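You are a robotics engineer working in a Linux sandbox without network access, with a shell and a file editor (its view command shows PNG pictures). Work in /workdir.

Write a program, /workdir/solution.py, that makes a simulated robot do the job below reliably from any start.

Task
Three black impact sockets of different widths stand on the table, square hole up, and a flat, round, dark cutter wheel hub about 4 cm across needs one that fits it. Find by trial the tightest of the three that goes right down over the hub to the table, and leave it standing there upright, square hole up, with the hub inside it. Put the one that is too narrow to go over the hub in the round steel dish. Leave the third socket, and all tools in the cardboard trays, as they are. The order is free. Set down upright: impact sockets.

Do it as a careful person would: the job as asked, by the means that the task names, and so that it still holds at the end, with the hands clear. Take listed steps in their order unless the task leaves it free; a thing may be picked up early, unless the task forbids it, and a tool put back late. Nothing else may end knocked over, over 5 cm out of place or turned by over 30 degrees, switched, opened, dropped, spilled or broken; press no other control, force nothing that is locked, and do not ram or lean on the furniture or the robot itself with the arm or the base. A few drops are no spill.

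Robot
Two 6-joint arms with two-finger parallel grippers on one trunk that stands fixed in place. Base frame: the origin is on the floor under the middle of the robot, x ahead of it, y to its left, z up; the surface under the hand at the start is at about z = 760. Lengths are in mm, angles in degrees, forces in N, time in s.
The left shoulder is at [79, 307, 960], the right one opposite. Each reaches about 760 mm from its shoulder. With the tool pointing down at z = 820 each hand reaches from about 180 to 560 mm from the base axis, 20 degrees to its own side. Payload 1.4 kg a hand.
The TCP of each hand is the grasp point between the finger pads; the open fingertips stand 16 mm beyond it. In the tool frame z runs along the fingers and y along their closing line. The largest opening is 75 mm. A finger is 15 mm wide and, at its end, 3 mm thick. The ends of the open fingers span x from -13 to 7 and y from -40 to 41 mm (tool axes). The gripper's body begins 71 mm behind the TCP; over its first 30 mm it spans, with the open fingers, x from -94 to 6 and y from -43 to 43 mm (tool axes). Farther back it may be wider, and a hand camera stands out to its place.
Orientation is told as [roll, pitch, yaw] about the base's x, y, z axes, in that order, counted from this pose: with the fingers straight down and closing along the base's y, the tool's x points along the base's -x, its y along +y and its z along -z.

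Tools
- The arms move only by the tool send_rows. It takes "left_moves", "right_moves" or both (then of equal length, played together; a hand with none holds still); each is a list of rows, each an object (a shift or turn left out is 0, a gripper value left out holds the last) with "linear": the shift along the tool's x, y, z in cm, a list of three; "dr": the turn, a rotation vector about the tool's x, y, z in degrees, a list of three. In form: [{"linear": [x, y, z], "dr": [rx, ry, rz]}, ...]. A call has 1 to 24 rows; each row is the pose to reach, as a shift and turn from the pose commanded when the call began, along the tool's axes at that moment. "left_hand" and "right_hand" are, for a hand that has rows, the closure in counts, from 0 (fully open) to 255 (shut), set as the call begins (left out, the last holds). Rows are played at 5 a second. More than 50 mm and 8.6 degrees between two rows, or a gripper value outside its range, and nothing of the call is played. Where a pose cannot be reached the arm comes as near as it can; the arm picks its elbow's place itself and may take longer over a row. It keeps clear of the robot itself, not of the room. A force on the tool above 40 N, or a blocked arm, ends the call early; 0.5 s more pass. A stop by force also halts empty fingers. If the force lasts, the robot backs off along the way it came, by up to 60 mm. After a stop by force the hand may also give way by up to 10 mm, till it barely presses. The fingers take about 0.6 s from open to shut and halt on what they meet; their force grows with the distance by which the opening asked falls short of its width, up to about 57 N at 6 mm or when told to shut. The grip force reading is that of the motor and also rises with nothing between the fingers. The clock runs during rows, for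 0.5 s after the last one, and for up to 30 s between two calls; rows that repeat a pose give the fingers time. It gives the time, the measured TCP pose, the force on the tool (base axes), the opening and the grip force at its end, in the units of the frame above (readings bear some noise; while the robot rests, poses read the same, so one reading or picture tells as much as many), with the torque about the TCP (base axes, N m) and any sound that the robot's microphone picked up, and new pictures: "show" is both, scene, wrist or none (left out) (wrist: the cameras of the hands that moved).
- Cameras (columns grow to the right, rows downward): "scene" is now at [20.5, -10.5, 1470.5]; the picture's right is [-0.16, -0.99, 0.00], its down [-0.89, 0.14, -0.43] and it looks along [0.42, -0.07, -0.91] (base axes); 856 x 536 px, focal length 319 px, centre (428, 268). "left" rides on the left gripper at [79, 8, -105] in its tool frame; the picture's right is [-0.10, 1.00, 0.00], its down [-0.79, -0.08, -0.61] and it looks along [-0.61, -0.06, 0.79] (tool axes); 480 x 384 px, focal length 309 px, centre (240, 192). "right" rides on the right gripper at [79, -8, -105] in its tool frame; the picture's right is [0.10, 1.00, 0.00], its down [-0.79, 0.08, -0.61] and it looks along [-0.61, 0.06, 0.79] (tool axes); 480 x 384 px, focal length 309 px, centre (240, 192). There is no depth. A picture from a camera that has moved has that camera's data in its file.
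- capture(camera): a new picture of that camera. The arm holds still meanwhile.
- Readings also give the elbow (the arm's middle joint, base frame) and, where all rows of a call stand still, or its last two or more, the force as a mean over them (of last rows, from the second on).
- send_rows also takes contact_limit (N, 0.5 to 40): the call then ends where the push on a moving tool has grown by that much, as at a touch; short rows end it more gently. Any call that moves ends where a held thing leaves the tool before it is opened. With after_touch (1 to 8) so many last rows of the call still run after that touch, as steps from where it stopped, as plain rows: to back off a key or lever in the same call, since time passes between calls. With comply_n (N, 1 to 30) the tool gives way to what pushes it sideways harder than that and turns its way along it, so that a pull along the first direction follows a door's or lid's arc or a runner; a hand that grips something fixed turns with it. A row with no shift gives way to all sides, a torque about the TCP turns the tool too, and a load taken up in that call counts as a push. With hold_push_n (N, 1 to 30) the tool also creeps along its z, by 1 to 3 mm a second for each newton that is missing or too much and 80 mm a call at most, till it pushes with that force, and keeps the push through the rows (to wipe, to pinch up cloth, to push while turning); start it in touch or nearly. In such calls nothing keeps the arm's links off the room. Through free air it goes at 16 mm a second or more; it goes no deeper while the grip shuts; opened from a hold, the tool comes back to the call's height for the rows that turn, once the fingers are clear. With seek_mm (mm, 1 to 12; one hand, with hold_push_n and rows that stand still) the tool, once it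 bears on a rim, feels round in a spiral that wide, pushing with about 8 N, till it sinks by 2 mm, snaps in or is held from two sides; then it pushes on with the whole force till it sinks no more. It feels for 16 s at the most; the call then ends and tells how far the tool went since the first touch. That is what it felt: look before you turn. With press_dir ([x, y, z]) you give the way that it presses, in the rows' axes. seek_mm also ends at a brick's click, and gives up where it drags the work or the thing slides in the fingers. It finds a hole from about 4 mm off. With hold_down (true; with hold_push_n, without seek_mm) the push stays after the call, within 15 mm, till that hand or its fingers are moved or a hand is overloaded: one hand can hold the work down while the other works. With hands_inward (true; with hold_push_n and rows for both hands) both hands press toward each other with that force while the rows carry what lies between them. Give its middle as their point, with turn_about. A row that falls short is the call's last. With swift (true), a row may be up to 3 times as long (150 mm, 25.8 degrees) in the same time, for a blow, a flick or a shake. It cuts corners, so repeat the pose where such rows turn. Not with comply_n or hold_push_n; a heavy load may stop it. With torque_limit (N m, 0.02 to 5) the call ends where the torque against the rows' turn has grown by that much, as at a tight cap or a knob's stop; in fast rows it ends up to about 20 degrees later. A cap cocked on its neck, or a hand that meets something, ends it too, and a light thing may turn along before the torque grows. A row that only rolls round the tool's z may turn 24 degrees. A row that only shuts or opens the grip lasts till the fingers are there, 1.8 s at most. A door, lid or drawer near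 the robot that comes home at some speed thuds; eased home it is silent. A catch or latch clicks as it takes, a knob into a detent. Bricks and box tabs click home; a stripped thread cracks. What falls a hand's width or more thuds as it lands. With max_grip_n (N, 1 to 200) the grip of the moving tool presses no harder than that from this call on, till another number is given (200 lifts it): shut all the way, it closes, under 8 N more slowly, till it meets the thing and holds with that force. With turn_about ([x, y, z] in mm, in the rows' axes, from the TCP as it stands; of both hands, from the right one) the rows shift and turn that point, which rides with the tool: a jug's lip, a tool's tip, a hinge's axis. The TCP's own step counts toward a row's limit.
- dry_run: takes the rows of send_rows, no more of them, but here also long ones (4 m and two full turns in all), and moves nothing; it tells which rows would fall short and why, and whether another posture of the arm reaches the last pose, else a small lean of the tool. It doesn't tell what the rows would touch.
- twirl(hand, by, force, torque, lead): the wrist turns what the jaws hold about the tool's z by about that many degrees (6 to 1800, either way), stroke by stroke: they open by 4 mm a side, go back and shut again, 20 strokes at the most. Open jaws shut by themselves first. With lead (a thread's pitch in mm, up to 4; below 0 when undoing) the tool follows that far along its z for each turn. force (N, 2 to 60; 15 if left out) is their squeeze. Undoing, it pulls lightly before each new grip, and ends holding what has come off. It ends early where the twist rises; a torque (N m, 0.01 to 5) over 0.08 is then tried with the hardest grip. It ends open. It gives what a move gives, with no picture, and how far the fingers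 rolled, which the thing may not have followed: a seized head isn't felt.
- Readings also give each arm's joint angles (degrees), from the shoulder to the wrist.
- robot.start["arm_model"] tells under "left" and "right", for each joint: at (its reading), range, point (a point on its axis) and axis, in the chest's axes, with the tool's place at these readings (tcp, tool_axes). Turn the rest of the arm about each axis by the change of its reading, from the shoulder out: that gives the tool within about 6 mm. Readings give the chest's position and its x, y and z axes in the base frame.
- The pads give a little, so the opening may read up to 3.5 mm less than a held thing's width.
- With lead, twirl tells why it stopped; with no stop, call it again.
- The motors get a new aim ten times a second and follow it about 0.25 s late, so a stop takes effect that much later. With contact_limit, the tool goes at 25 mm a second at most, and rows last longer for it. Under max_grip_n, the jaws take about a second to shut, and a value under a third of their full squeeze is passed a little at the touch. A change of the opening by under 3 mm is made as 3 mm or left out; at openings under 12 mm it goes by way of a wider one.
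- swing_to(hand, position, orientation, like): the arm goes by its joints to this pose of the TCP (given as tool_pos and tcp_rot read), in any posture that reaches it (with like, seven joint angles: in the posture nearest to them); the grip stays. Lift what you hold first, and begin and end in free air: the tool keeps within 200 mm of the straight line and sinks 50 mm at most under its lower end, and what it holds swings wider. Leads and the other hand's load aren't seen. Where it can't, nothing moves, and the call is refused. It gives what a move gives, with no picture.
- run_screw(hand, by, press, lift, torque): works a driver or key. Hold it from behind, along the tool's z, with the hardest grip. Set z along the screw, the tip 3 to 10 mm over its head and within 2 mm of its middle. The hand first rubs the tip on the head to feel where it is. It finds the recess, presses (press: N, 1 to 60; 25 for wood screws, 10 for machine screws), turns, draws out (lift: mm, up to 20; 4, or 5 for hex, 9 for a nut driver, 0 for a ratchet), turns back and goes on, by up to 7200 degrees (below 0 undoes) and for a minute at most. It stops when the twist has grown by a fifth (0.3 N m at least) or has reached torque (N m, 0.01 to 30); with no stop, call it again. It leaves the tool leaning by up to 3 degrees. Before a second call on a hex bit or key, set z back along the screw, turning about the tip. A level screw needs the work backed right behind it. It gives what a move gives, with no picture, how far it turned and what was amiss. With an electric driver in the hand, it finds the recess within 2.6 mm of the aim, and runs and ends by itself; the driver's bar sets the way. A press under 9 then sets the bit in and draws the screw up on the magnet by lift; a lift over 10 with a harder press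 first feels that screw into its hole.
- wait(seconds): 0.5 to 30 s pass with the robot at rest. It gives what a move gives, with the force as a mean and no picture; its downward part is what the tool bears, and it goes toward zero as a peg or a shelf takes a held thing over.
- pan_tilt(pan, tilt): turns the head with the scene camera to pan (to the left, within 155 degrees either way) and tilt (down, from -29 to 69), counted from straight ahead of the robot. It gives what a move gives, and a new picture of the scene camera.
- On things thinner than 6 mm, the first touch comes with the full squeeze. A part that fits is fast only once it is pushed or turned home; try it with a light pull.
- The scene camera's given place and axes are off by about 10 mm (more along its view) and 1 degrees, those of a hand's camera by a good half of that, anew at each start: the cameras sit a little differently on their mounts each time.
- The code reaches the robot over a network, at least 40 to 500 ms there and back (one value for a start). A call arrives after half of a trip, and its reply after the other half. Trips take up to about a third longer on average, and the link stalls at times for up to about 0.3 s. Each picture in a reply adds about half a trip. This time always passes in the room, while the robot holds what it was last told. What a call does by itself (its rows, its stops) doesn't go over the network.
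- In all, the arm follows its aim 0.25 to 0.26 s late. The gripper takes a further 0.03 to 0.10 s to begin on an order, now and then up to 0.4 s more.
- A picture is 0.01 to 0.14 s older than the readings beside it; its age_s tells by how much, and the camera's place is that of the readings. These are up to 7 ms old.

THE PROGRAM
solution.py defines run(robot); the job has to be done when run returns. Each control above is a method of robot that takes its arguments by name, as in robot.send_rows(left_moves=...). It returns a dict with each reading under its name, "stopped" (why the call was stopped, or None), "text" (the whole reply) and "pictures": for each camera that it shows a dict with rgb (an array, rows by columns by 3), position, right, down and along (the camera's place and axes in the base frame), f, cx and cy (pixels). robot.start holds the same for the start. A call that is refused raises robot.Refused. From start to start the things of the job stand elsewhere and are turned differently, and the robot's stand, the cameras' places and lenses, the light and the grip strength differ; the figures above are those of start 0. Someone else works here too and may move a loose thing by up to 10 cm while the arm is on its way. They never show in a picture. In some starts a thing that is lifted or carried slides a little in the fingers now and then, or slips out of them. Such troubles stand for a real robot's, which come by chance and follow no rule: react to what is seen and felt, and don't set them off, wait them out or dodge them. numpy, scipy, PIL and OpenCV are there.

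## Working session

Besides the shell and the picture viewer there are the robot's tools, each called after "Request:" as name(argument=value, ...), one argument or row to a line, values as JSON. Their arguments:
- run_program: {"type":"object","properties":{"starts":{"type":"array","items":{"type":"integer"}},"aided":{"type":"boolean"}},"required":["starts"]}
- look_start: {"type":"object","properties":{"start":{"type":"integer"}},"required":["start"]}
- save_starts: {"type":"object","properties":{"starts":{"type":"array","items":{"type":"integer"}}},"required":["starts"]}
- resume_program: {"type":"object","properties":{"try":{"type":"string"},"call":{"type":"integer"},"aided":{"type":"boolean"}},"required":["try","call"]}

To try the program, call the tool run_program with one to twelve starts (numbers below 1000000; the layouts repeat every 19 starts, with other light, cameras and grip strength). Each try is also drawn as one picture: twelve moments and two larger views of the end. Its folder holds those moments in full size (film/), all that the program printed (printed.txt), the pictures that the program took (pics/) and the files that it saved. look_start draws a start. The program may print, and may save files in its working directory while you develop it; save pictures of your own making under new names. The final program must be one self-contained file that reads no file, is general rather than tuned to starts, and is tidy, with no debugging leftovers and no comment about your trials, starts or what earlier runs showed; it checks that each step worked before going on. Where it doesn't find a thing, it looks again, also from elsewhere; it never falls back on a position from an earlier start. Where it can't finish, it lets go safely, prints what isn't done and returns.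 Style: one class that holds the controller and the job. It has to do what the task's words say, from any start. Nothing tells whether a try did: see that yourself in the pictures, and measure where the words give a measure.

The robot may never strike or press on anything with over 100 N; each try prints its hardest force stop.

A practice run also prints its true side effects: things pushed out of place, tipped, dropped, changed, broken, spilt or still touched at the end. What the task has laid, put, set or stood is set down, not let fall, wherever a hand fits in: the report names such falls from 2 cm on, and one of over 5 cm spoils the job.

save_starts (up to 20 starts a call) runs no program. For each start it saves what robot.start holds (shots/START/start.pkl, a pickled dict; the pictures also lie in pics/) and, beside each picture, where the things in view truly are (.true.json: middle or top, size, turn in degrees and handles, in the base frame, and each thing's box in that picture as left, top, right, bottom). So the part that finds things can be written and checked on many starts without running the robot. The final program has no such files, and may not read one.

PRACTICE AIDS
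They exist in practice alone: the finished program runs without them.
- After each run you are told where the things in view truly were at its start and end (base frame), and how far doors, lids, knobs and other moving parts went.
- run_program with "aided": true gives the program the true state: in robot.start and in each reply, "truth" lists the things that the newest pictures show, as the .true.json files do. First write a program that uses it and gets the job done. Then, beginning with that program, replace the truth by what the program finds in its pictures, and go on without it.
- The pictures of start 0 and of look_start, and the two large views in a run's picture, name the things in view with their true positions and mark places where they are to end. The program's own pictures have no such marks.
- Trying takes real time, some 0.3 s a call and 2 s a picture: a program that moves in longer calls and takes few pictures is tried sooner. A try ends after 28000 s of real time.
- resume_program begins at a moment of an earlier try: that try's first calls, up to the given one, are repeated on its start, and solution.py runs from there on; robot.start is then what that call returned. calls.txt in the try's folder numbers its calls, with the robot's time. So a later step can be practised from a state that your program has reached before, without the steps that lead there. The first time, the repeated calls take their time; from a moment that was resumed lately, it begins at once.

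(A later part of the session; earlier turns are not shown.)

```bash
cd /workdir; wc -l dev/main.py dev/wrap.py; cat dev/main.py | sed -n 1,420p
```

```text
  767 dev/main.py
   71 dev/wrap.py
  838 total
"""Tries impact sockets on a cutter wheel hub, from the narrowest up.

The one that stays on top of the hub goes into the steel dish; the next one is
left standing over the hub. Lengths are in mm, angles in degrees, forces in N.
"""
import cv2
import numpy as np
from scipy.spatial.transform import Rotation as Rot

UP = np.array([0.0, 0.0, 1.0])
TABLE = 760.0

# The parts, as (radius, height) from the foot up.
PROFILES = {
    "narrow": [(23.5, 0), (24.75, 1.2), (24.75, 28.6), (22.65, 31.3), (22.65, 54.3), (20.7, 56)],
    "middle": [(29.0, 0), (30, 1.1), (30, 25.8), (29.1, 31.2), (29.1, 54.2), (27.3, 56)],
    "wide": [(51, 0), (52, 1), (52, 48), (27, 58), (27, 82), (25, 84)],
    "hub": [(18.6, 0), (19.5, 1.2), (19.5, 2.7), (17.6, 7.2), (19.5, 11.8), (19.5, 13.1), (18.4, 14.5)],
}
HUB_HEIGHT = 14.0
DISH_RIM, DISH_FLOOR = (73.0, 41.0), (62.5, 13.5)
WEIGHT = {"narrow": 5.5, "middle": 8.4}
GRIP_HEIGHT = {"narrow": 38.0, "middle": 34.0}
BEST_PITCH = 44

# The robot. Points are in the tool frame.
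SIDES = {"left": 1, "right": -1}
JOINTS = [0, 1, 3, 4, 5, 6]
STIFFNESS = np.array([80.0, 80, 80, 12, 12, 12])  # N m / rad
FRICTION = np.array([0.1, 0.75, 0.5, 0.35, 0.05, 0.05])  # as the joints' lag
STRAIGHTEST_ELBOW = 28.0
NEAREST_REACH = 295.0
FINGERS_DOWN = np.diag([-1.0, 1.0, -1.0])
PAD_MIDDLE = np.array([0.0, 0.0, -2.0])
FINGER_OUTLINE = np.array([(5.1, 44.2, -8), (4.9, 40.1, 16), (4.9, 37.4, 16), (-6.9, 37.5, 16), (-27.4, 37.5, -10)])
HAND_BALLS = np.array([(x, s * y, z, r) for s in (1, -1) for x, y, z, r in [
    (2, 39, 13, 3), (-6, 39, 13, 3), (1, 41, -6, 5), (-18, 41, -6, 5), (-3, 46, -30, 9),
    (-8, 54, -60, 14), (-8, 25, -75, 14), (45, 0, -115, 20), (85, 8, -113, 32)]], float)

APPROACH = [(75, 48), (40, 25), (12, 8), (0, 0)]  # (back, up) from the grip
# The socket comes down short of the hub, near rim low, and hooks it: (ahead, height over the hub, lean).
HOVER_AHEAD, HOVER_LEAN = -4.0, 7.0
HOOK = [(-4, 0, 7), (-1, -1, 7), (3, -2, 7), (1.5, -7, 3.5), (0, -12, 0)]
SURVEYS = [(0, 55, 440), (20, 50, 520), (-20, 50, 520)]  # pan, tilt, y of the parked hands


def unit(vectors):
    return vectors / np.maximum(np.linalg.norm(vectors, axis=-1, keepdims=True), 1e-9)


def flat(vector):
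    return vector * [1, 1, 0]


def span(vector):
    """Horizontal length."""
    return float(np.hypot(vector[0], vector[1]))


def tilt_of(axis):
    return float(np.degrees(np.arccos(np.clip(axis[2], -1, 1))))


def righting(axis):
    """The smallest rotation that sets this axis upright."""
    return Rot.from_rotvec(unit(np.cross(axis, UP)) * np.radians(tilt_of(axis))).as_matrix()


def tool_frame(heading, pitch):
    """The tool's axes, with the fingers raised by pitch from straight down toward heading."""
    return Rot.from_euler("yz", [-pitch, heading], degrees=True).as_matrix() @ FINGERS_DOWN


def between(start, end, parts):
    """Poses at these parts of the straight way from one (position, frame) to another."""
    turn = Rot.from_matrix(end[1] @ start[1].T).as_rotvec()
    return [(start[0] + part * (end[0] - start[0]), Rot.from_rotvec(part * turn).as_matrix() @ start[1])
            for part in parts]


def grid(centre, spans, steps):
    ranges = [np.arange(-int(a / b), int(a / b) + 1) * b for a, b in zip(spans, steps)]
    return centre + np.stack(np.meshgrid(*ranges, indexing="ij"), -1).reshape(-1, 3)


def circle(radius, phi):
    return radius * np.column_stack([np.cos(phi), np.sin(phi), 0 * phi])


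def surface(profile):
    """Points about 1 mm apart on the solid of revolution with this profile."""
    corners = np.array(profile, float)
    rings = [np.linspace(a, b, int(np.linalg.norm(b - a)) + 1, endpoint=False) for a, b in zip(corners, corners[1:])]
    radius, height = np.vstack(rings + [corners[-1:]]).T
    phi = np.linspace(0, 2 * np.pi, 180, endpoint=False)[:, None]
    return np.stack([radius * np.cos(phi), radius * np.sin(phi), height + 0 * phi], -1).reshape(-1, 3)


SURFACES = {name: surface(profile) for name, profile in PROFILES.items()}


def make_view(picture):
    """A picture's brightness and thin bright lines, with its camera."""
    rgb = np.asarray(picture["rgb"], np.float32)
    grey = cv2.GaussianBlur(0.5 * (rgb.max(2) + rgb.mean(2)), (0, 0), 0.6)
    ridges = np.clip(cv2.morphologyEx(grey, cv2.MORPH_TOPHAT, np.ones((5, 5))) / 20, 0, 1)
    return {"grey": grey, "shine": cv2.GaussianBlur(ridges, (0, 0), 0.9),
            "eye": np.array(picture["position"], float),
            "axes": Rot.from_matrix([picture["right"], picture["down"], picture["along"]]).as_matrix(),
            "f": picture["f"], "centre": np.array([picture["cx"], picture["cy"]]) - 0.5}


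def project(view, points):
    local = (points - view["eye"]) @ view["axes"].T
    return view["f"] * local[..., :2] / np.maximum(local[..., 2:], 1.0) + view["centre"]


def sample(view, pixels, layer="grey"):
    """Values at a table of pixels; NaN outside the picture and where it is hidden."""
    return np.vstack([cv2.remap(view[layer], part.astype(np.float32), None, cv2.INTER_LINEAR, borderValue=np.nan)
                      for part in np.array_split(pixels, len(pixels) // 30000 + 1)])


def hide(view, polygon):
    """The view with this polygon blanked out."""
    mask = cv2.fillPoly(np.zeros(view["grey"].shape, np.uint8), [np.round(polygon).astype(np.int32)], 1)
    return dict(view, grey=np.where(mask > 0, np.float32(np.nan), view["grey"]))


def outline(view, name, foot, axis=UP, count=120):
    """The thing's points on its outline (counted from its foot), their pixels and outward normals."""
    points = SURFACES[name] @ righting(axis)
    pixels = project(view, foot + points)
    offset = pixels - project(view, foot + axis * PROFILES[name][-1][1] / 2)
    sector = (np.arctan2(offset[:, 1], offset[:, 0]) / (2 * np.pi) % 1 * count).astype(int)
    order = np.lexsort((-np.hypot(*offset.T), sector))
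    keep = order[np.unique(sector[order], return_index=True)[1]]
    along = np.roll(pixels[keep], -1, 0) - np.roll(pixels[keep], 1, 0)
    return points[keep], pixels[keep], unit(along[:, ::-1] * [1, -1])


def edge_merits(view, pixels, normals, gap):
    outer, inner = sample(view, pixels + gap * normals), sample(view, pixels - gap * normals)
    return np.clip(2.5 * (outer - inner) / (outer + inner + 20), -0.3, 1)


def shape_merits(view, name, feet, axis=UP, gap=1.5):
    """How well a dark thing of this shape explains the picture at each of these neighbouring places."""
    points, _, normals = outline(view, name, feet.mean(0), axis, 48)
    pixels = project(view, feet[:, None] + points)
    middle = pixels.mean(1, keepdims=True)
    body = np.fmax(sample(view, 0.75 * pixels + 0.25 * middle), sample(view, 0.35 * pixels + 0.65 * middle))
    merits = edge_merits(view, pixels, normals, gap) - np.nan_to_num(np.clip((body - 90) / 60, 0, 1))
    return np.nansum(merits, 1) / np.maximum(np.isfinite(merits).sum(1), 0.7 * len(points))


def dish_merits(view, feet):
    """How well the picture shows the dish's two shiny rings, with smooth ground beside them."""
    away = np.arctan2(*(feet.mean(0) - view["eye"])[1::-1])

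    def shine(radius, height, arc=np.pi, count=48):
        ring = circle(radius, away + np.linspace(-arc, arc, count, endpoint=False)) + height * UP
        return np.nan_to_num(sample(view, project(view, feet[:, None] + ring), "shine")).mean(1)

    rings = 0.65 * shine(*DISH_RIM) + 0.35 * shine(*DISH_FLOOR, 1.2, 20)
    ground = 0.6 * shine(DISH_RIM[0] + 14, DISH_RIM[1]) + 0.4 * shine(DISH_FLOOR[0] - 14, DISH_FLOOR[1], 1.2, 20)
    return rings - ground


def ring_merits(view, feet):
    """How well a close picture shows the edges of the dish's rim and floor."""
    phi, merits = np.linspace(0, 2 * np.pi, 60, endpoint=False), []
    for radius, height in ((DISH_RIM[0] + 1.5, DISH_RIM[1]), (DISH_RIM[0] - 1.5, DISH_RIM[1]), DISH_FLOOR):
        pixels = project(view, feet[:, None] + circle(radius, phi) + height * UP)
        along = 2 * unit(np.roll(pixels, 1, 1) - np.roll(pixels, -1, 1))
        across, lengthwise = [np.clip(np.abs(sample(view, pixels + way) - sample(view, pixels - way)) / 20, 0, 1)
                              for way in (along[..., ::-1] * [1, -1], along)]
        merits.append(np.nansum(across - lengthwise, 1) / np.maximum(np.isfinite(across - lengthwise).sum(1), 15))
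    return np.mean(merits, 0)


def peaks(feet, merits, count, apart):
    """The best places that lie at least so far apart."""
    merits, found = merits.copy(), []
    for _ in range(count):
        found.append(feet[merits.argmax()])
        merits[np.linalg.norm(feet - found[-1], axis=1) < apart] = -np.inf
    return found


def candidates(view, name):
    """The likeliest places of the thing on the table, as (merit, foot)."""
    def merits(feet, gap):
        return dish_merits(view, feet) if name == "dish" else shape_merits(view, name, feet, gap=gap)

    cells = [grid(cell, (48, 48, 0), (4, 4, 1)) for cell in grid(np.array([600, 0, TABLE]), (300, 600, 0), (100, 100, 1))]
    found = []
    for foot in peaks(np.vstack(cells), np.concatenate([merits(cell, 1.5) for cell in cells]), 6, 40):
        near = grid(foot, (4, 4, 0), (1, 1, 1))
        fine = merits(near, 1.0)
        found.append((fine.max(), near[fine.argmax()]))
    return found


def find_edges(view, pixels, normals, reach):
    """For each pixel: the way along its normal to a dark-to-light edge, its contrast, and whether it is in view."""
    steps = np.arange(-reach - 2, reach + 2.1, 0.5)
    tangents = normals[:, ::-1] * [1, -1]
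    line = pixels[:, None] + steps[:, None] * normals[:, None]
    values = np.mean([sample(view, line + k * tangents[:, None]) for k in (-1, 0, 1)], 0)
    seen = np.isfinite(values).all(1)
    values = np.nan_to_num(values)
    slope = values[:, 4:] - values[:, :-4]
    before, here, after, steps = slope[:, 1:-3], slope[:, 2:-2], slope[:, 3:-1], steps[4:-4]
    contrast = np.where((here >= before) & (here > after), here / (values[:, :-8] + 25), 0)
    best = np.arange(len(pixels)), (contrast * np.exp(-0.5 * (steps / reach) ** 2)).argmax(1)
    curve = np.minimum(before[best] - 2 * here[best] + after[best], -1e-6)
    shift = steps[best[1]] + 0.25 * np.clip((before[best] - after[best]) / curve, -1, 1)
    return shift, np.maximum(contrast[best], 0), seen


def fit(view, name, foot, axis=UP, lean=4.0, rise=30.0, gripped=False, reaches=(6, 4, 3, 2, 2)):
    """Fits the thing's foot and axis to its outline; lean and rise are how far axis and height may be off."""
    first_foot, first_axis = foot, axis
    stiffness = 1 / np.array([30.0, 30.0, rise, np.radians(lean), np.radians(lean)]) ** 2
    for reach in reaches:
        points, pixels, normals = outline(view, name, foot, axis)
        shift, contrast, seen = find_edges(view, pixels, normals, reach)
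        heights = points @ axis
        if gripped:
            seen &= (heights < 24) | (heights > 53)
        sides = righting(axis)[:2]
        moves = [0.1 * way for way in np.eye(3)]
        moves += [0.002 * (np.outer(heights, way) - np.outer(points @ way, axis)) for way in sides]
        slopes = np.column_stack([((project(view, foot + points + move) - pixels) * normals).sum(1) for move in moves])
        slopes /= [0.1, 0.1, 0.1, 0.002, 0.002]
        drift, step = np.r_[foot - first_foot, sides @ (axis - first_axis)], np.zeros(5)
        for width in np.geomspace(reach, 0.5, 6):
            weight = 4 * seen * np.minimum(2 * contrast, 1) ** 2 / (1 + ((shift - slopes @ step) / width) ** 2) ** 2
            normal = slopes.T @ (weight[:, None] * slopes) + np.diag(stiffness)
            step = np.linalg.solve(normal, slopes.T @ (weight * shift) - stiffness * drift)
        foot, axis = foot + step[:3], unit(axis + step[3:] @ sides)
    agreed = int(((np.abs(shift - slopes @ step) < 0.9) & (contrast > 0.15) & seen).sum())
    return {"foot": foot, "axis": axis, "outline": pixels, "agreed": agreed, "support": agreed / max(seen.sum(), 1),
            "spread": float(np.sqrt(np.trace(np.linalg.inv(normal)[:3, :3])))}


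def credible(found):
    return found["support"] > 0.62 and found["agreed"] >= 18


def locate(view, name, foot, spans, axis=UP, **options):
    """The best fit of the thing within so far of foot, or None where the picture does not bear it out."""
    cells = [grid(cell, (12, 12, spans[2]), (4, 4, 2.5))
             for cell in grid(foot, (spans[0], spans[1], 0), (28, 28, 1))]
    merits = np.concatenate([shape_merits(view, name, cell, axis, 3.0) for cell in cells])
    fits = [fit(view, name, start, axis, **options) for start in peaks(np.vstack(cells), merits, 5, 7)]
    best = max(fits, key=lambda found: found["agreed"] * found["support"] ** 2)
    return best if credible(best) else None


def mount_error(view):
    """The shift of the fingertips from where this view (in the tool frame) expects them, or None."""
    edges = list(zip(FINGER_OUTLINE, FINGER_OUTLINE[1:], (10, 2, 4, 6)))
    points = np.vstack([np.linspace(a, b, count + 2)[1:-1] for a, b, count in edges])
    ahead = np.vstack([np.tile(0.01 * (b - a), (count, 1)) for a, b, count in edges])
    points, ahead = np.vstack([points, points * [1, -1, 1]]), np.vstack([ahead, ahead * [-1, 1, -1]])
    normals = unit(project(view, points + ahead) - project(view, points))[:, ::-1] * [-1, 1]
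    shift = np.zeros(3)
    for spans, steps, gap in (((14, 14, 32), (1, 1, 2), 2.5), ((1.5, 1.5, 3), (0.25, 0.25, 0.5), 1.0)):
        shifts = shift + grid(np.zeros(3), spans, steps) @ view["axes"]
        merits = np.nan_to_num(edge_merits(view, project(view, shifts[:, None] + points), normals, gap)).mean(1)
        shift = shifts[merits.argmax()]
    return shift if merits.max() > 0.3 else None


class SocketJob:
    """The controller of the two soft arms, and the job. A step that fails raises RuntimeError."""

    def __init__(self, robot):
        self.robot = robot
        self.last = robot.start
        self.arms = {side: self.model_arm(side) for side in SIDES}
        self.places = {}
        self.side = None
        self.held = None
        self.too_narrow = False
        self.seated = False

    # Kinematics

    def model_arm(self, side):
        start = self.robot.start
        model, chest = start["arm_model"][side], np.array(start["chest position"])
        angles = np.array(model["at"])[JOINTS]
        limits = np.array(model["range"], float)[JOINTS] + [3, -3]
        limits[2, 0] = STRAIGHTEST_ELBOW
        position, frame = self.reading(side)
        view = make_view(start["pictures"][side])
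        return {"at": angles, "limits": limits, "points": np.array(model["point"])[JOINTS] + chest,
                "axes": unit(np.array(model["axis"])[JOINTS]), "tcp": np.array(model["tcp"]) + chest,
                "frame": Rot.from_matrix(np.array(model["tool_axes"]).T).as_matrix(),
                "bend": np.eye(3),  # from the tool's frame as read to its frame as seen
                "bias": np.zeros(3),  # from where the scene camera sees a thing to where this arm finds it
                "goal": angles, "trim": np.zeros(6), "way": np.zeros(6), "load": 0.0, "parked": None,
                "eye": frame.T @ (view["eye"] - position), "optics": view["axes"] @ frame,
                "eye_shift": np.zeros(3), "backdrop": view["grey"]}

    def reading(self, side):
        turn = Rot.from_euler("xyz", self.last[side + "_tcp_rot"], degrees=True).as_matrix()
        return np.array(self.last[side + "_tool_pos"], float), turn @ FINGERS_DOWN

    def pose(self, side):
        position, frame = self.reading(side)
        return position, frame @ self.arms[side]["bend"]

    def forward(self, side, angles):
        """The tool's position, its frame and the Jacobian at these joint angles."""
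        arm = self.arms[side]
        turns = Rot.from_rotvec(arm["axes"] * np.radians(angles - arm["at"])[:, None]).as_matrix()
        frame, origin, points, axes = np.eye(3), np.zeros(3), [], []
        for turn, point, axis in zip(turns, arm["points"], arm["axes"]):
            points.append(frame @ point + origin)
            axes.append(frame @ axis)
            origin, frame = origin + frame @ (point - turn @ point), frame @ turn
        tcp = frame @ arm["tcp"] + origin
        return tcp, frame @ arm["frame"] @ arm["bend"], np.hstack([np.cross(axes, tcp - np.array(points)), axes]).T

    def solve(self, side, pose, angles):
        """Joint angles that come nearest to the pose, and by how much they miss it."""
        scale, (low, high) = np.array([1, 1, 1, 200, 200, 200.0]), self.arms[side]["limits"].T
        for _ in range(25):
            position, frame, jacobian = self.forward(side, angles)
            error = scale * np.r_[pose[0] - position, Rot.from_matrix(pose[1] @ frame.T).as_rotvec()]
            step = np.linalg.lstsq(scale[:, None] * jacobian, error, rcond=1e-3)[0]
            free = ~(((angles <= low) & (step < 0)) | ((angles >= high) & (step > 0)))
            step = np.degrees(np.linalg.lstsq(scale[:, None] * jacobian * free, error, rcond=1e-3)[0])
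            if np.abs(step).max() < 0.002:
                break
            angles = np.clip(angles + step * min(1, 25 / np.abs(step).max()), low, high)
        return angles, np.linalg.norm(error)

    def measured_angles(self, side):
        return np.array(self.last[side + "_joint angles"], float)[JOINTS]

    def goal(self, side):
        return self.forward(side, self.arms[side]["goal"])[:2]

    # Motion

    def move(self, side, pose, load=None, stride=25.0, free=True):
        """Goes straight to the pose in short steps, aiming past it by the joints' sag and friction.
        In free air, what the joints still lag is made up for at the next step."""
        arm = self.arms[side]
        start, before = self.goal(side), arm["load"]
        load = before if load is None else load
        turn = np.degrees(Rot.from_matrix(pose[1] @ start[1].T).magnitude())
        count = int(np.ceil(max(np.linalg.norm(pose[0] - start[0]) / stride, turn / 12, abs(load - before) / 3, 1)))
        parts = np.arange(1, count + 1) / count
        for part, waypoint in zip(parts, between(start, pose, parts)):
            angles, miss = self.solve(side, waypoint, arm["goal"])
            if miss > 6:
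                raise RuntimeError("the %s arm cannot reach that far" % side)
            ahead = angles - (self.measured_angles(side) if free else arm["goal"])
            arm.update(goal=angles, load=before + part * (load - before), parked=None,
                       way=np.where(np.abs(ahead) > 0.2, np.sign(ahead), arm["way"]))
            sag = np.degrees(-self.forward(side, angles)[2][2] / 1000 * arm["load"] / STIFFNESS)
            self.swing(side, angles - sag - arm["trim"] + arm["way"] * FRICTION)
            if free:
                arm["trim"] = np.clip(arm["trim"] + 0.5 * (self.measured_angles(side) - angles), -1.5, 1.5)

    def swing(self, side, angles):
        """One step in joint space: rows would take a loaded arm's sag for a blockage."""
        position, frame, _ = self.forward(side, angles)
        orientation = Rot.from_matrix(frame @ self.arms[side]["bend"].T @ FINGERS_DOWN).as_euler("xyz", degrees=True)
        self.take(side, self.robot.swing_to(hand=side, position=position.tolist(), orientation=orientation.tolist(),
                                            like=np.insert(angles, 2, 0).tolist()))

    def take(self, side, reply):
        """Books a move's reply and checks that it ran through with the socket still in hand."""
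        self.last = reply
        lost = self.held and side == self.side and reply[side + "_gripper_width"] < 30
        if lost:
            self.held = None
        if lost or reply["stopped"]:
            self.rest(side)
            raise RuntimeError("the socket left the fingers" if lost else str(reply["stopped"]))

    def rest(self, side):
        """Takes the pose that the arm has got to as its goal."""
        arm = self.arms[side]
        arm.update(goal=self.measured_angles(side), trim=np.zeros(6), way=np.zeros(6),
                   load=arm["load"] if self.held else 0.0)

    def fingers(self, side, closure):
        rows = [{"linear": [0, 0, 0], "dr": [0, 0, 0]}] * 5
        self.take(side, self.robot.send_rows(**{side + "_moves": rows, side + "_hand": closure}))
        return self.last[side + "_gripper_width"]

    def park(self, side, out):
        """Lifts the empty hand and takes it out of the scene camera's way."""
        arm = self.arms[side]
        if arm["parked"] == out:
            return
        position, frame = self.goal(side)
        if position[2] < TABLE + 130:
            self.move(side, self.standing_off(side, (flat(position) + (TABLE + 140) * UP, frame), 40, 0), stride=40)
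        if self.last[side + "_gripper_width"] < 70:
            self.fingers(side, 0)
        self.move(side, (np.array([320, SIDES[side] * out, TABLE + 280]), tool_frame(SIDES[side] * 30, 10)), stride=90)
        arm["parked"] = out

    # Seeing

    def look(self, side):
        """The hand camera's view, placed by the fingertips and levelled by what stood upright in it."""
        arm = self.arms[side]
        view = make_view(self.robot.capture(camera=side)["pictures"][side])
        if self.last[side + "_gripper_width"] > 73 and arm["backdrop"] is not None:
            arm["backdrop"] = np.maximum(arm["backdrop"], view["grey"])
```

```bash
cd /workdir; sed -n 421,900p dev/main.py; cat dev/wrap.py
```

```text
            shift = mount_error(dict(view, grey=arm["backdrop"], eye=arm["eye"], axes=arm["optics"]))
            if shift is not None:
                arm["eye_shift"] = -shift
        position, frame = self.pose(side)
        return dict(view, eye=position + frame @ (arm["eye"] + arm["eye_shift"]), axes=arm["optics"] @ frame.T)

    def level(self, side, found):
        """Takes the found thing's axis for the vertical; gives its foot in the frame so corrected."""
        position, frame = self.pose(side)
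        turn = righting(found["axis"])
        self.arms[side]["bend"] = self.arms[side]["bend"] @ frame.T @ turn @ frame
        return position + turn @ (found["foot"] - position)

    def read_table(self, view):
        """The feet of the job's things that this view shows."""
        places = {}
        merit, foot = max(candidates(view, "dish"), key=lambda found: found[0])
        if merit > 0.26:
            places["dish"] = foot
        for name, least in (("wide", 0.65), ("middle", 0.72), ("narrow", 0.8), ("hub", 0.82)):
            options = candidates(view, name)
            if places and name != "wide":
                options = [(merit - min(span(foot - other) for other in places.values()) // 250 * 0.2, foot)
                           for merit, foot in options]
            if name == "hub" and name in self.places:
                options = [(merit - (span(foot - self.places[name]) > 150), foot) for merit, foot in options]
            if name == "narrow" and "dish" in places:
                inside = grid(places["dish"] + DISH_FLOOR[1] * UP, (36, 36, 0), (2, 2, 1))
                merits = shape_merits(view, name, inside)
                options.append((merits.max() + 0.4, inside[merits.argmax()]))
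            merit, foot = max(options, key=lambda found: found[0])
            if merit > least:
                places[name] = foot
                view = hide(view, outline(view, name, foot)[1])
        if self.seated and "middle" in places:
            places.setdefault("hub", places["middle"])
        for name, foot in self.places.items():
            if name not in places and np.isnan(sample(view, project(view, foot + 7 * UP)[None, None])).all():
                places[name] = foot
        return places

    def survey(self):
        """Finds all five things, looking again with head and hands elsewhere if need be."""
        for pan, tilt, out in SURVEYS:
            for side in sorted(SIDES, key=lambda name: name != self.side):
                self.park(side, out)
            self.last = self.robot.pan_tilt(pan=pan, tilt=tilt)
            places = self.read_table(make_view(self.last["pictures"]["scene"]))
            missing = {"dish", *PROFILES} - set(places)
            if not missing:
                self.places = places
                return
        raise RuntimeError("not found: " + ", ".join(sorted(missing)))

    def in_hand(self, view):
        """Measures anew how the socket sits in the fingers; gives the view without it."""
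        held, (position, frame) = self.held, self.pose(self.side)
        foot, axis = position + frame @ held["foot"], frame @ held["axis"]
        found = fit(view, held["name"], foot, axis, lean=2.0, gripped=True, reaches=(4, 3, 2, 2))
        if found["support"] < 0.55:
            tipped = [Rot.from_rotvec(frame[:, 1] * angle, degrees=True).apply(axis) for angle in (0, -10, 10, -20, 20)]
            fits = [locate(view, held["name"], foot + GRIP_HEIGHT[held["name"]] * (axis - way), (0, 0, 18), way, lean=6.0, gripped=True)
                    for way in tipped]
            found = max([found] + [other for other in fits if other], key=lambda other: other["support"])
        if found["support"] < 0.45:
            raise RuntimeError("the socket is not where it was in the fingers")
        held.update(foot=frame.T @ (found["foot"] - position), axis=frame.T @ found["axis"])
        return hide(view, found["outline"])

    def mouth(self):
        position, frame = self.pose(self.side)
        return position + frame @ self.held["foot"]

    # Planning

    def clearance(self, poses, ignore, carried=None):
        """The least room that the hand, and the socket it carries, keep at these poses."""
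        balls = HAND_BALLS
        if carried:
            rim = circle(30, np.linspace(0, 2 * np.pi, 12, endpoint=False)) @ righting(carried["axis"]) + carried["foot"]
            balls = np.vstack([balls, np.column_stack([rim, np.zeros(len(rim))])])
        points = np.array([position + balls[:, :3] @ frame.T for position, frame in poses])
        height = points[..., 2] - TABLE
        room = (height - balls[:, 3] + 20).min()
        for name, foot in self.places.items():
            if name == ignore:
                continue
            distance = np.linalg.norm(points[..., :2] - foot[:2], axis=-1)
            if name == "dish":
                gaps = [(np.abs(distance - DISH_RIM[0] + 3) - 6, height - DISH_RIM[1] - 1)]
            else:
                gaps = [(distance - radius, height - top) for radius, top in PROFILES[name]]
            for beside, above in gaps:
                apart = np.hypot(np.maximum(beside, 0), np.maximum(above, 0)) + np.minimum(np.maximum(beside, above), 0)
                room = min(room, (apart - balls[:, 3]).min())
        return room

    @staticmethod
    def grip_pose(name, foot, frame):
        """The hand round the socket; the flatter it lies, the higher it must be for its camera."""
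        height = max(GRIP_HEIGHT[name], 34 + 1.2 * (130 - tilt_of(frame[:, 2])))
        return foot + height * UP - frame @ PAD_MIDDLE, frame

    def standing_off(self, side, pose, back, up):
        """The pose drawn back and up; higher instead, where it would come too near the shoulder."""
        way, shoulder = unit(flat(pose[1][:, 2])), self.arms[side]["points"][0]
        lacking = np.clip(NEAREST_REACH - span(pose[0] - back * way - shoulder), 0, 0.7 * back)
        return pose[0] - (back - lacking) * way + (up + 0.4 * lacking) * UP, pose[1]

    def best_heading(self, side, name, foot, pitch):
        """(cost, heading) of the best way to stand the socket at foot with this arm and pitch."""
        arm = self.arms[side]
        away = foot - arm["points"][0]
        options = []
        for offset in range(-60, 61, 10):
            heading = np.degrees(np.arctan2(away[1], away[0])) + offset
            grip = self.grip_pose(name, foot, tool_frame(heading, pitch))
            crowding = max(0.0, 22 - self.clearance([self.standing_off(side, grip, *step) for step in APPROACH], name))
            options.append((0.3 * abs(offset) + 0.15 * crowding ** 2 + 0.05 * span(away), heading))
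        for cost, heading in sorted(options):
            high = self.grip_pose(name, foot + arm["bias"] + 10 * unit(flat(away)) + 45 * UP, tool_frame(heading, pitch))
            if self.solve(side, high, arm["at"])[1] < 1:
                return cost, heading
        return np.inf, 0.0

    def plan(self, name, stops, sides=SIDES):
        """The arm, and a tool frame for each stop, that suit the socket's whole way best."""
        options = []
        for side in sides:
            for pitch in (26, 32, 38, 44, 48, 52, 55, 58, 61):
                costs, headings = zip(*[self.best_heading(side, name, foot, pitch) for foot in stops])
                options.append((sum(costs) + 0.8 * abs(pitch - BEST_PITCH), side, pitch, headings))
        cost, side, pitch, headings = min(options)
        if not np.isfinite(cost):
            raise RuntimeError("the %s socket's way is out of reach" % name)
        return side, [tool_frame(heading, pitch) for heading in headings]

    # Handling

    def sight(self, name, foot, spans):
        """Finds the standing socket with the hand's camera."""
        found = locate(self.look(self.side), name, foot, spans)
        if not found or np.linalg.norm(found["foot"] - foot) > 16 + np.linalg.norm(spans[:2]):
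            raise RuntimeError("the %s socket is not where it was" % name)
        return found

    def pick(self, name, stops):
        """Closes in on the socket, with a look before each step, and grips it; gives a tool frame for each stop."""
        stops = [self.places[name]] + stops
        side, frames = self.plan(name, stops)
        self.side, arm = side, self.arms[side]
        foot = stops[0] + arm["bias"]
        position, frame = self.standing_off(side, self.grip_pose(name, foot, frames[0]), 125, 80)
        bearing = np.degrees(np.arctan2(span(foot - position) + 125, position[2] - foot[2] + 35))
        steep = tool_frame(np.degrees(np.arctan2(frame[1, 2], frame[0, 2])), min(bearing - 20, 180 - tilt_of(frame[:, 2])))
        self.move(side, (position, steep), stride=70)
        foot = self.level(side, self.sight(name, foot, (30, 30, 40)))
        for number, step in enumerate(APPROACH + APPROACH[-1:] * 4):
            self.move(side, self.standing_off(side, self.grip_pose(name, foot, frames[0]), *step), stride=45)
            found = self.sight(name, foot, (0, 0, 15))
            foot = self.level(side, found) if number < 2 else found["foot"]
            if span(stops[0] - self.places["hub"]) > 40:
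                arm["bias"] = foot - stops[0]
            if number == 0:
                frames = self.plan(name, stops, [side])[1]
            error = frames[0].T @ (self.grip_pose(name, foot, frames[0])[0] - self.pose(side)[0])
            if abs(error[1]) < 2 and np.linalg.norm(error) < 3.5:
                break
        if np.linalg.norm(error) > 7:
            raise RuntimeError("the hand does not settle round the %s socket" % name)
        if abs(self.fingers(side, 255) - 2 * PROFILES[name][-2][0]) > 5:
            self.fingers(side, 0)
            raise RuntimeError("the fingers missed the %s socket" % name)
        position, frame = self.pose(side)
        self.held = {"name": name, "foot": frame.T @ (foot - position) * [1, 0, 1], "axis": frame.T @ UP,
                     "origin": foot, "frame": frame}
        self.in_hand(self.look(side))
        self.rest(side)
        self.move(side, (position + 3 * UP, frame), load=WEIGHT[name], free=False)
        return frames[1:]

    def holding_pose(self, mouth, frame, axis=UP):
        """The pose near this frame that has the held socket's mouth there and its axis along axis."""
        frame = righting(axis).T @ righting(frame @ self.held["axis"]) @ frame
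        return mouth - frame @ self.held["foot"], frame

    def lift(self, height):
        """Raises the socket's mouth to at least this height."""
        place = flat(self.mouth()) + height * UP
        for _ in range(3):
            if self.mouth()[2] < height - 4:
                self.move(self.side, self.holding_pose(place, self.goal(self.side)[1]), stride=15)

    def carry(self, foot, frame):
        """Carries the socket to over foot, as low as the things on the way allow."""
        held, start, bias = self.held, self.mouth(), self.arms[self.side]["bias"]
        for rise in (30, 44, 58, 72, 100):
            height = (TABLE + bias[2] + rise) * UP
            first = self.holding_pose(flat(start) + height, self.goal(self.side)[1])
            final = self.holding_pose(flat(foot) + height, frame)
            poses = [(position - bias, turned) for position, turned in between(first, final, np.linspace(0, 1, 16))]
            if self.clearance(poses, held["name"], held) > 12:
                break
        self.lift(height[2])
        self.in_hand(self.look(self.side))
        self.move(self.side, final, stride=30)

    def stand(self, foot, frame):
        """Lowers the socket till the ground bears it, and lets go if that is at foot's height."""
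        side = self.side
        for _ in range(12):
            gap = self.mouth()[2] - foot[2]
            if gap < 1.5 or self.pose(side)[0][2] - self.goal(side)[0][2] > 12:
                break
            self.move(side, self.holding_pose(foot + max(gap - 9, -2) * UP, frame), free=gap > 14)
        self.rest(side)
        self.move(side, self.goal(side), load=0.0, free=False)
        self.in_hand(self.look(side))
        if self.mouth()[2] - foot[2] > 8:
            self.move(side, self.goal(side), load=WEIGHT[self.held["name"]], free=False)
            return False
        self.let_go()
        return True

    def let_go(self):
        side, self.held = self.side, None
        if self.fingers(side, 0) < 70:
            raise RuntimeError("the fingers do not open")
        self.rest(side)
        self.move(side, self.standing_off(side, self.goal(side), 45, 30), stride=20)

    def find_hub(self, frame):
        """Carries the socket to beside the hub, from where the hand's camera sees all of it."""
        hub = self.places["hub"] + self.arms[self.side]["bias"]
        ahead = unit(flat(frame[:, 2]))
        aside = np.cross(UP, ahead)
        self.carry(hub - 18 * ahead + np.copysign(58, (self.mouth() - hub) @ aside) * aside, frame)
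        found = locate(self.in_hand(self.look(self.side)), "hub", hub, (30, 30, 20), lean=2.0)
        if not found or found["spread"] > 1.5:
            raise RuntimeError("the hub is not where it was")
        return found["foot"]

    def track_hub(self, hub):
        """The hub's foot by a new picture from above it, or None where that does not show it."""
        view = self.in_hand(self.look(self.side))
        found = fit(view, "hub", hub, lean=1.5, rise=1.0, reaches=(7, 5, 3, 2, 2))
        if not credible(found):
            found = locate(view, "hub", hub, (0, 0, 0), lean=1.5, rise=1.0)
        if found and abs(found["foot"][2] - hub[2]) < 4.5:
            return found["foot"] + HUB_HEIGHT * (found["axis"] - UP)
        return None

    def over_hub(self, hub, frame, ahead, height, lean, free):
        way, lean = unit(flat(frame[:, 2])), np.radians(lean)
        mouth = hub + ahead * way + (HUB_HEIGHT + height) * UP
        self.move(self.side, self.holding_pose(mouth, frame, np.cos(lean) * UP - np.sin(lean) * way), free=free)

    def try_on_hub(self, frame):
        """Centres the held socket over the hub and lowers it; gives the hub's foot and whether it went down."""
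        hub, way, seen = self.find_hub(frame), unit(flat(frame[:, 2])), False
        self.over_hub(hub, frame, HOVER_AHEAD, 20, HOVER_LEAN, True)
        for height in (14, 10, 7, 7, 7, 7):
            self.over_hub(hub, frame, HOVER_AHEAD, height, HOVER_LEAN, True)
            found = self.track_hub(hub)
            if found is not None:
                hub, seen = found, True
            miss = self.mouth() - hub - HOVER_AHEAD * way - HUB_HEIGHT * UP
            if miss[2] < 9 and abs(miss @ way) < 2.5 and abs(np.cross(way, miss)[2]) < 1.3:
                break
        if not seen:
            raise RuntimeError("the hub is not under the socket")
        for step in HOOK:
            self.over_hub(hub, frame, *step, False)
        self.in_hand(self.look(self.side))
        return hub, self.mouth()[2] - hub[2] < 0.6 * HUB_HEIGHT

    def put_in_dish(self, frame):
        dish = self.places["dish"] + self.arms[self.side]["bias"]
        for _ in range(3):
            self.carry(dish, frame)
            view = self.in_hand(self.look(self.side))
            feet = grid(dish, (100, 100, 4), (3, 3, 4))
            merits = ring_merits(view, feet)
            shift = flat(feet[merits.argmax()] - dish)
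            if span(shift) < 14:
                if self.stand(dish + shift + DISH_FLOOR[1] * UP, frame):
                    return
                break
            if merits.max() < 0.42:
                break
            dish, self.places["dish"] = dish + shift, self.places["dish"] + shift
        raise RuntimeError("the dish is not where it was")

    def put_back(self):
        """Stands the held socket where it came from or, if something is in the way there, beside that."""
        frame, origin = self.held["frame"], self.held["origin"]
        for aside in (0, 55, -55):
            foot = origin + aside * unit(flat(frame[:, 1]))
            self.carry(foot, frame)
            if self.stand(foot, frame):
                return
        raise RuntimeError("there is no free place for the socket")

    # The job

    def narrow_in_dish(self):
        return span(self.places["narrow"] - self.places["dish"]) < 40

    def step(self):
        """Does the next thing that the table calls for; True when nothing is left."""
        self.survey()
        hub, dish = self.places["hub"], self.places["dish"]
        self.seated = self.seated and span(self.places["middle"] - hub) < 30
        if not self.narrow_in_dish():
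            frames = self.pick("narrow", [hub + HUB_HEIGHT * UP, dish + DISH_FLOOR[1] * UP])
            if not self.too_narrow and self.try_on_hub(frames[0])[1]:
                raise RuntimeError("the narrowest socket came down beside the hub")
            self.too_narrow = True
            self.put_in_dish(frames[1])
        elif not self.seated:
            frame, = self.pick("middle", [hub])
            for _ in range(4):
                foot, down = self.try_on_hub(frame)
                if down and self.stand(flat(self.mouth()) + foot[2] * UP, frame):
                    self.seated = True
                    break
            else:
                raise RuntimeError("the middle socket does not go down")
        else:
            return True
        return False

    def run(self):
        for _ in range(14):
            try:
                if self.held:
                    self.put_back()
                if self.step():
                    print("Done: the narrowest socket is in the dish, the next stands over the hub.")
                    return
            except (RuntimeError, self.robot.Refused) as trouble:
                print("Starting over:", trouble)
        print("Not done.")


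def run(robot):
    SocketJob(robot).run()


# ---- development wrapper ----
import pickle, traceback
class Tap:
    def __init__(s, robot):
        s.r = robot; s.start = robot.start; s.Refused = robot.Refused; s.log = [('start', robot.start)]; s.tag = ''; s.notes = []; s.t = 0; s.truth = {}
        s.keep(robot.start)
    def keep(s, r):
        s.t = r.get('t', s.t)
        for o in r.get('truth') or []:
            for k, n in (('loose impact', 'narrow'), ('large impact', 'middle'), ('cutter wheel', 'hub'), ('steel parts', 'dish'), ('giant', 'wide')):
                if o['name'].startswith(k) and 'centre' in o: s.truth[n] = (np.array(o['centre']) - [0, 0, {'hub': 7, 'dish': 21, 'wide': 42}.get(n, 28)], o.get('tilt'))
    def __getattr__(s, name):
        def call(**kw):
            r = getattr(s.r, name)(**kw); s.keep(r)
            s.log.append((s.tag, {**{k: v for k, v in r.items() if k != 'text'}, 'call': name, 'kw': kw})); return r
        return call
    def say(s, *a): s.notes.append('%3d %5.1f ' % (len(s.log) - 1, s.t) + ' '.join(str(x) for x in a))
def _trace(name, after=None):
    f = getattr(SocketJob, name)
    def g(self, *a, **kw):
        old = self.robot.tag; self.robot.tag = old + '/' + name
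        try:
            r = f(self, *a, **kw)
        except Exception as e:
            if not hasattr(e, 'told'): e.told = self.robot.say('EXC', self.robot.tag, repr(e))
            raise
        finally:
            self.robot.tag = old
        if after: after(self, r, *a, **kw)
        return r
    setattr(SocketJob, name, g)
def _tr(j, n): return j.robot.truth.get(n, (np.full(3, np.nan), None))
_trace('survey', lambda j, r: j.robot.say('survey', {k: (v - _tr(j, k)[0] if j.robot.truth else v).round().tolist() for k, v in j.places.items()}))
_trace('plan', lambda j, r, *a: j.robot.say('plan', r[0], 'pitch', round(180 - tilt_of(r[1][0][:, 2])), [round(np.degrees(np.arctan2(f[1, 2], f[0, 2]))) for f in r[1]]))
_trace('pick', lambda j, r, *a: j.robot.say('picked eye', j.arms[j.side]['eye_shift'], 'bend', Rot.from_matrix(j.arms[j.side]['bend']).as_rotvec(degrees=True), 'bias', j.arms[j.side]['bias'], 'w', j.last[j.side + '_gripper_width']))
_trace('in_hand', lambda j, r, *a: j.robot.say('  inhand', j.held['foot'] + 40 * j.held['axis'], 'tilt', np.degrees((j.pose(j.side)[1] @ j.held['axis'])[:2]), 'true', *_tr(j, j.held['name']), 'mouth', j.mouth()))
def _hub(j, r, *a):
    t = _tr(j, j.held['name'])[0] - _tr(j, 'hub')[0] + 28 * (UP - j.pose(j.side)[1] @ j.held['axis'])
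    if r is not None: j.robot.say('  hub rel', j.mouth() - r - 14 * UP, 'true', t - [0, 0, 14])
    else: j.robot.say('  hub none, true', t - [0, 0, 14])
_trace('find_hub', _hub); _trace('track_hub', _hub)
_trace('stand', lambda j, r, foot, *a: j.robot.say('stood', r, 'aim', foot, 'true', {k: (v[0].tolist(), v[1]) for k, v in j.robot.truth.items() if k in ('narrow', 'middle')}))
_trace('try_on_hub', lambda j, r, *a: j.robot.say('trial', r[1], j.mouth() - r[0], 'true', *_tr(j, j.held['name']), 'hub', _tr(j, 'hub')[0]))
for _n in ('carry', 'lift', 'let_go', 'put_in_dish', 'put_back', 'over_hub', 'park'): _trace(_n)
def _look(j, r, side):
    j.robot.log[-1][1]['view'] = {k: r[k] for k in ('eye', 'axes')}; j.robot.log[-1][1]['held'] = dict(j.held) if j.held else None; j.robot.log[-1][1]['pose'] = j.pose(side)
_trace('look', _look)
def _move(j, r, side, *a, **kw):
    j.robot.log[-1][1]['arm'] = {k: np.copy(j.arms[side][k]) for k in ('goal', 'load')}; j.robot.log[-1][1]['meas'] = j.measured_angles(side)
_trace('move', _move)
def _swing(j, r, side, angles):
    m = j.measured_angles(side); j.robot.log[-1][1].update(aim=np.copy(angles), meas=m, side=side, lever=-j.forward(side, m)[2][2] / 1000, J=j.forward(side, m)[2])
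_trace('swing', _swing)
_locate = locate
def locate(view, name, foot, spans, *a, **kw):
    r = _locate(view, name, foot, spans, *a, **kw)
    if name != 'hub' and _tap: _tap.say('  locate', name, *(('d', r['foot'] - foot, 'ax', np.degrees(r['axis'][:2]), 'sup %.2f n %d' % (r['support'], r['agreed'])) if r else ('none',)), 'true', _tap.truth.get(name, [0])[0])
    return r
_tap = None
def run(robot):
    global _tap
    np.set_printoptions(suppress=True, precision=1, linewidth=200, floatmode='fixed')
    _tap = tap = Tap(robot)
    try:
        SocketJob(tap).run()
    except Exception:
        traceback.print_exc(limit=-3)
    finally:
        pickle.dump(tap.log, open('log.pkl', 'wb')); open('notes.txt', 'w').write('\n'.join(tap.notes) + '\n')
```

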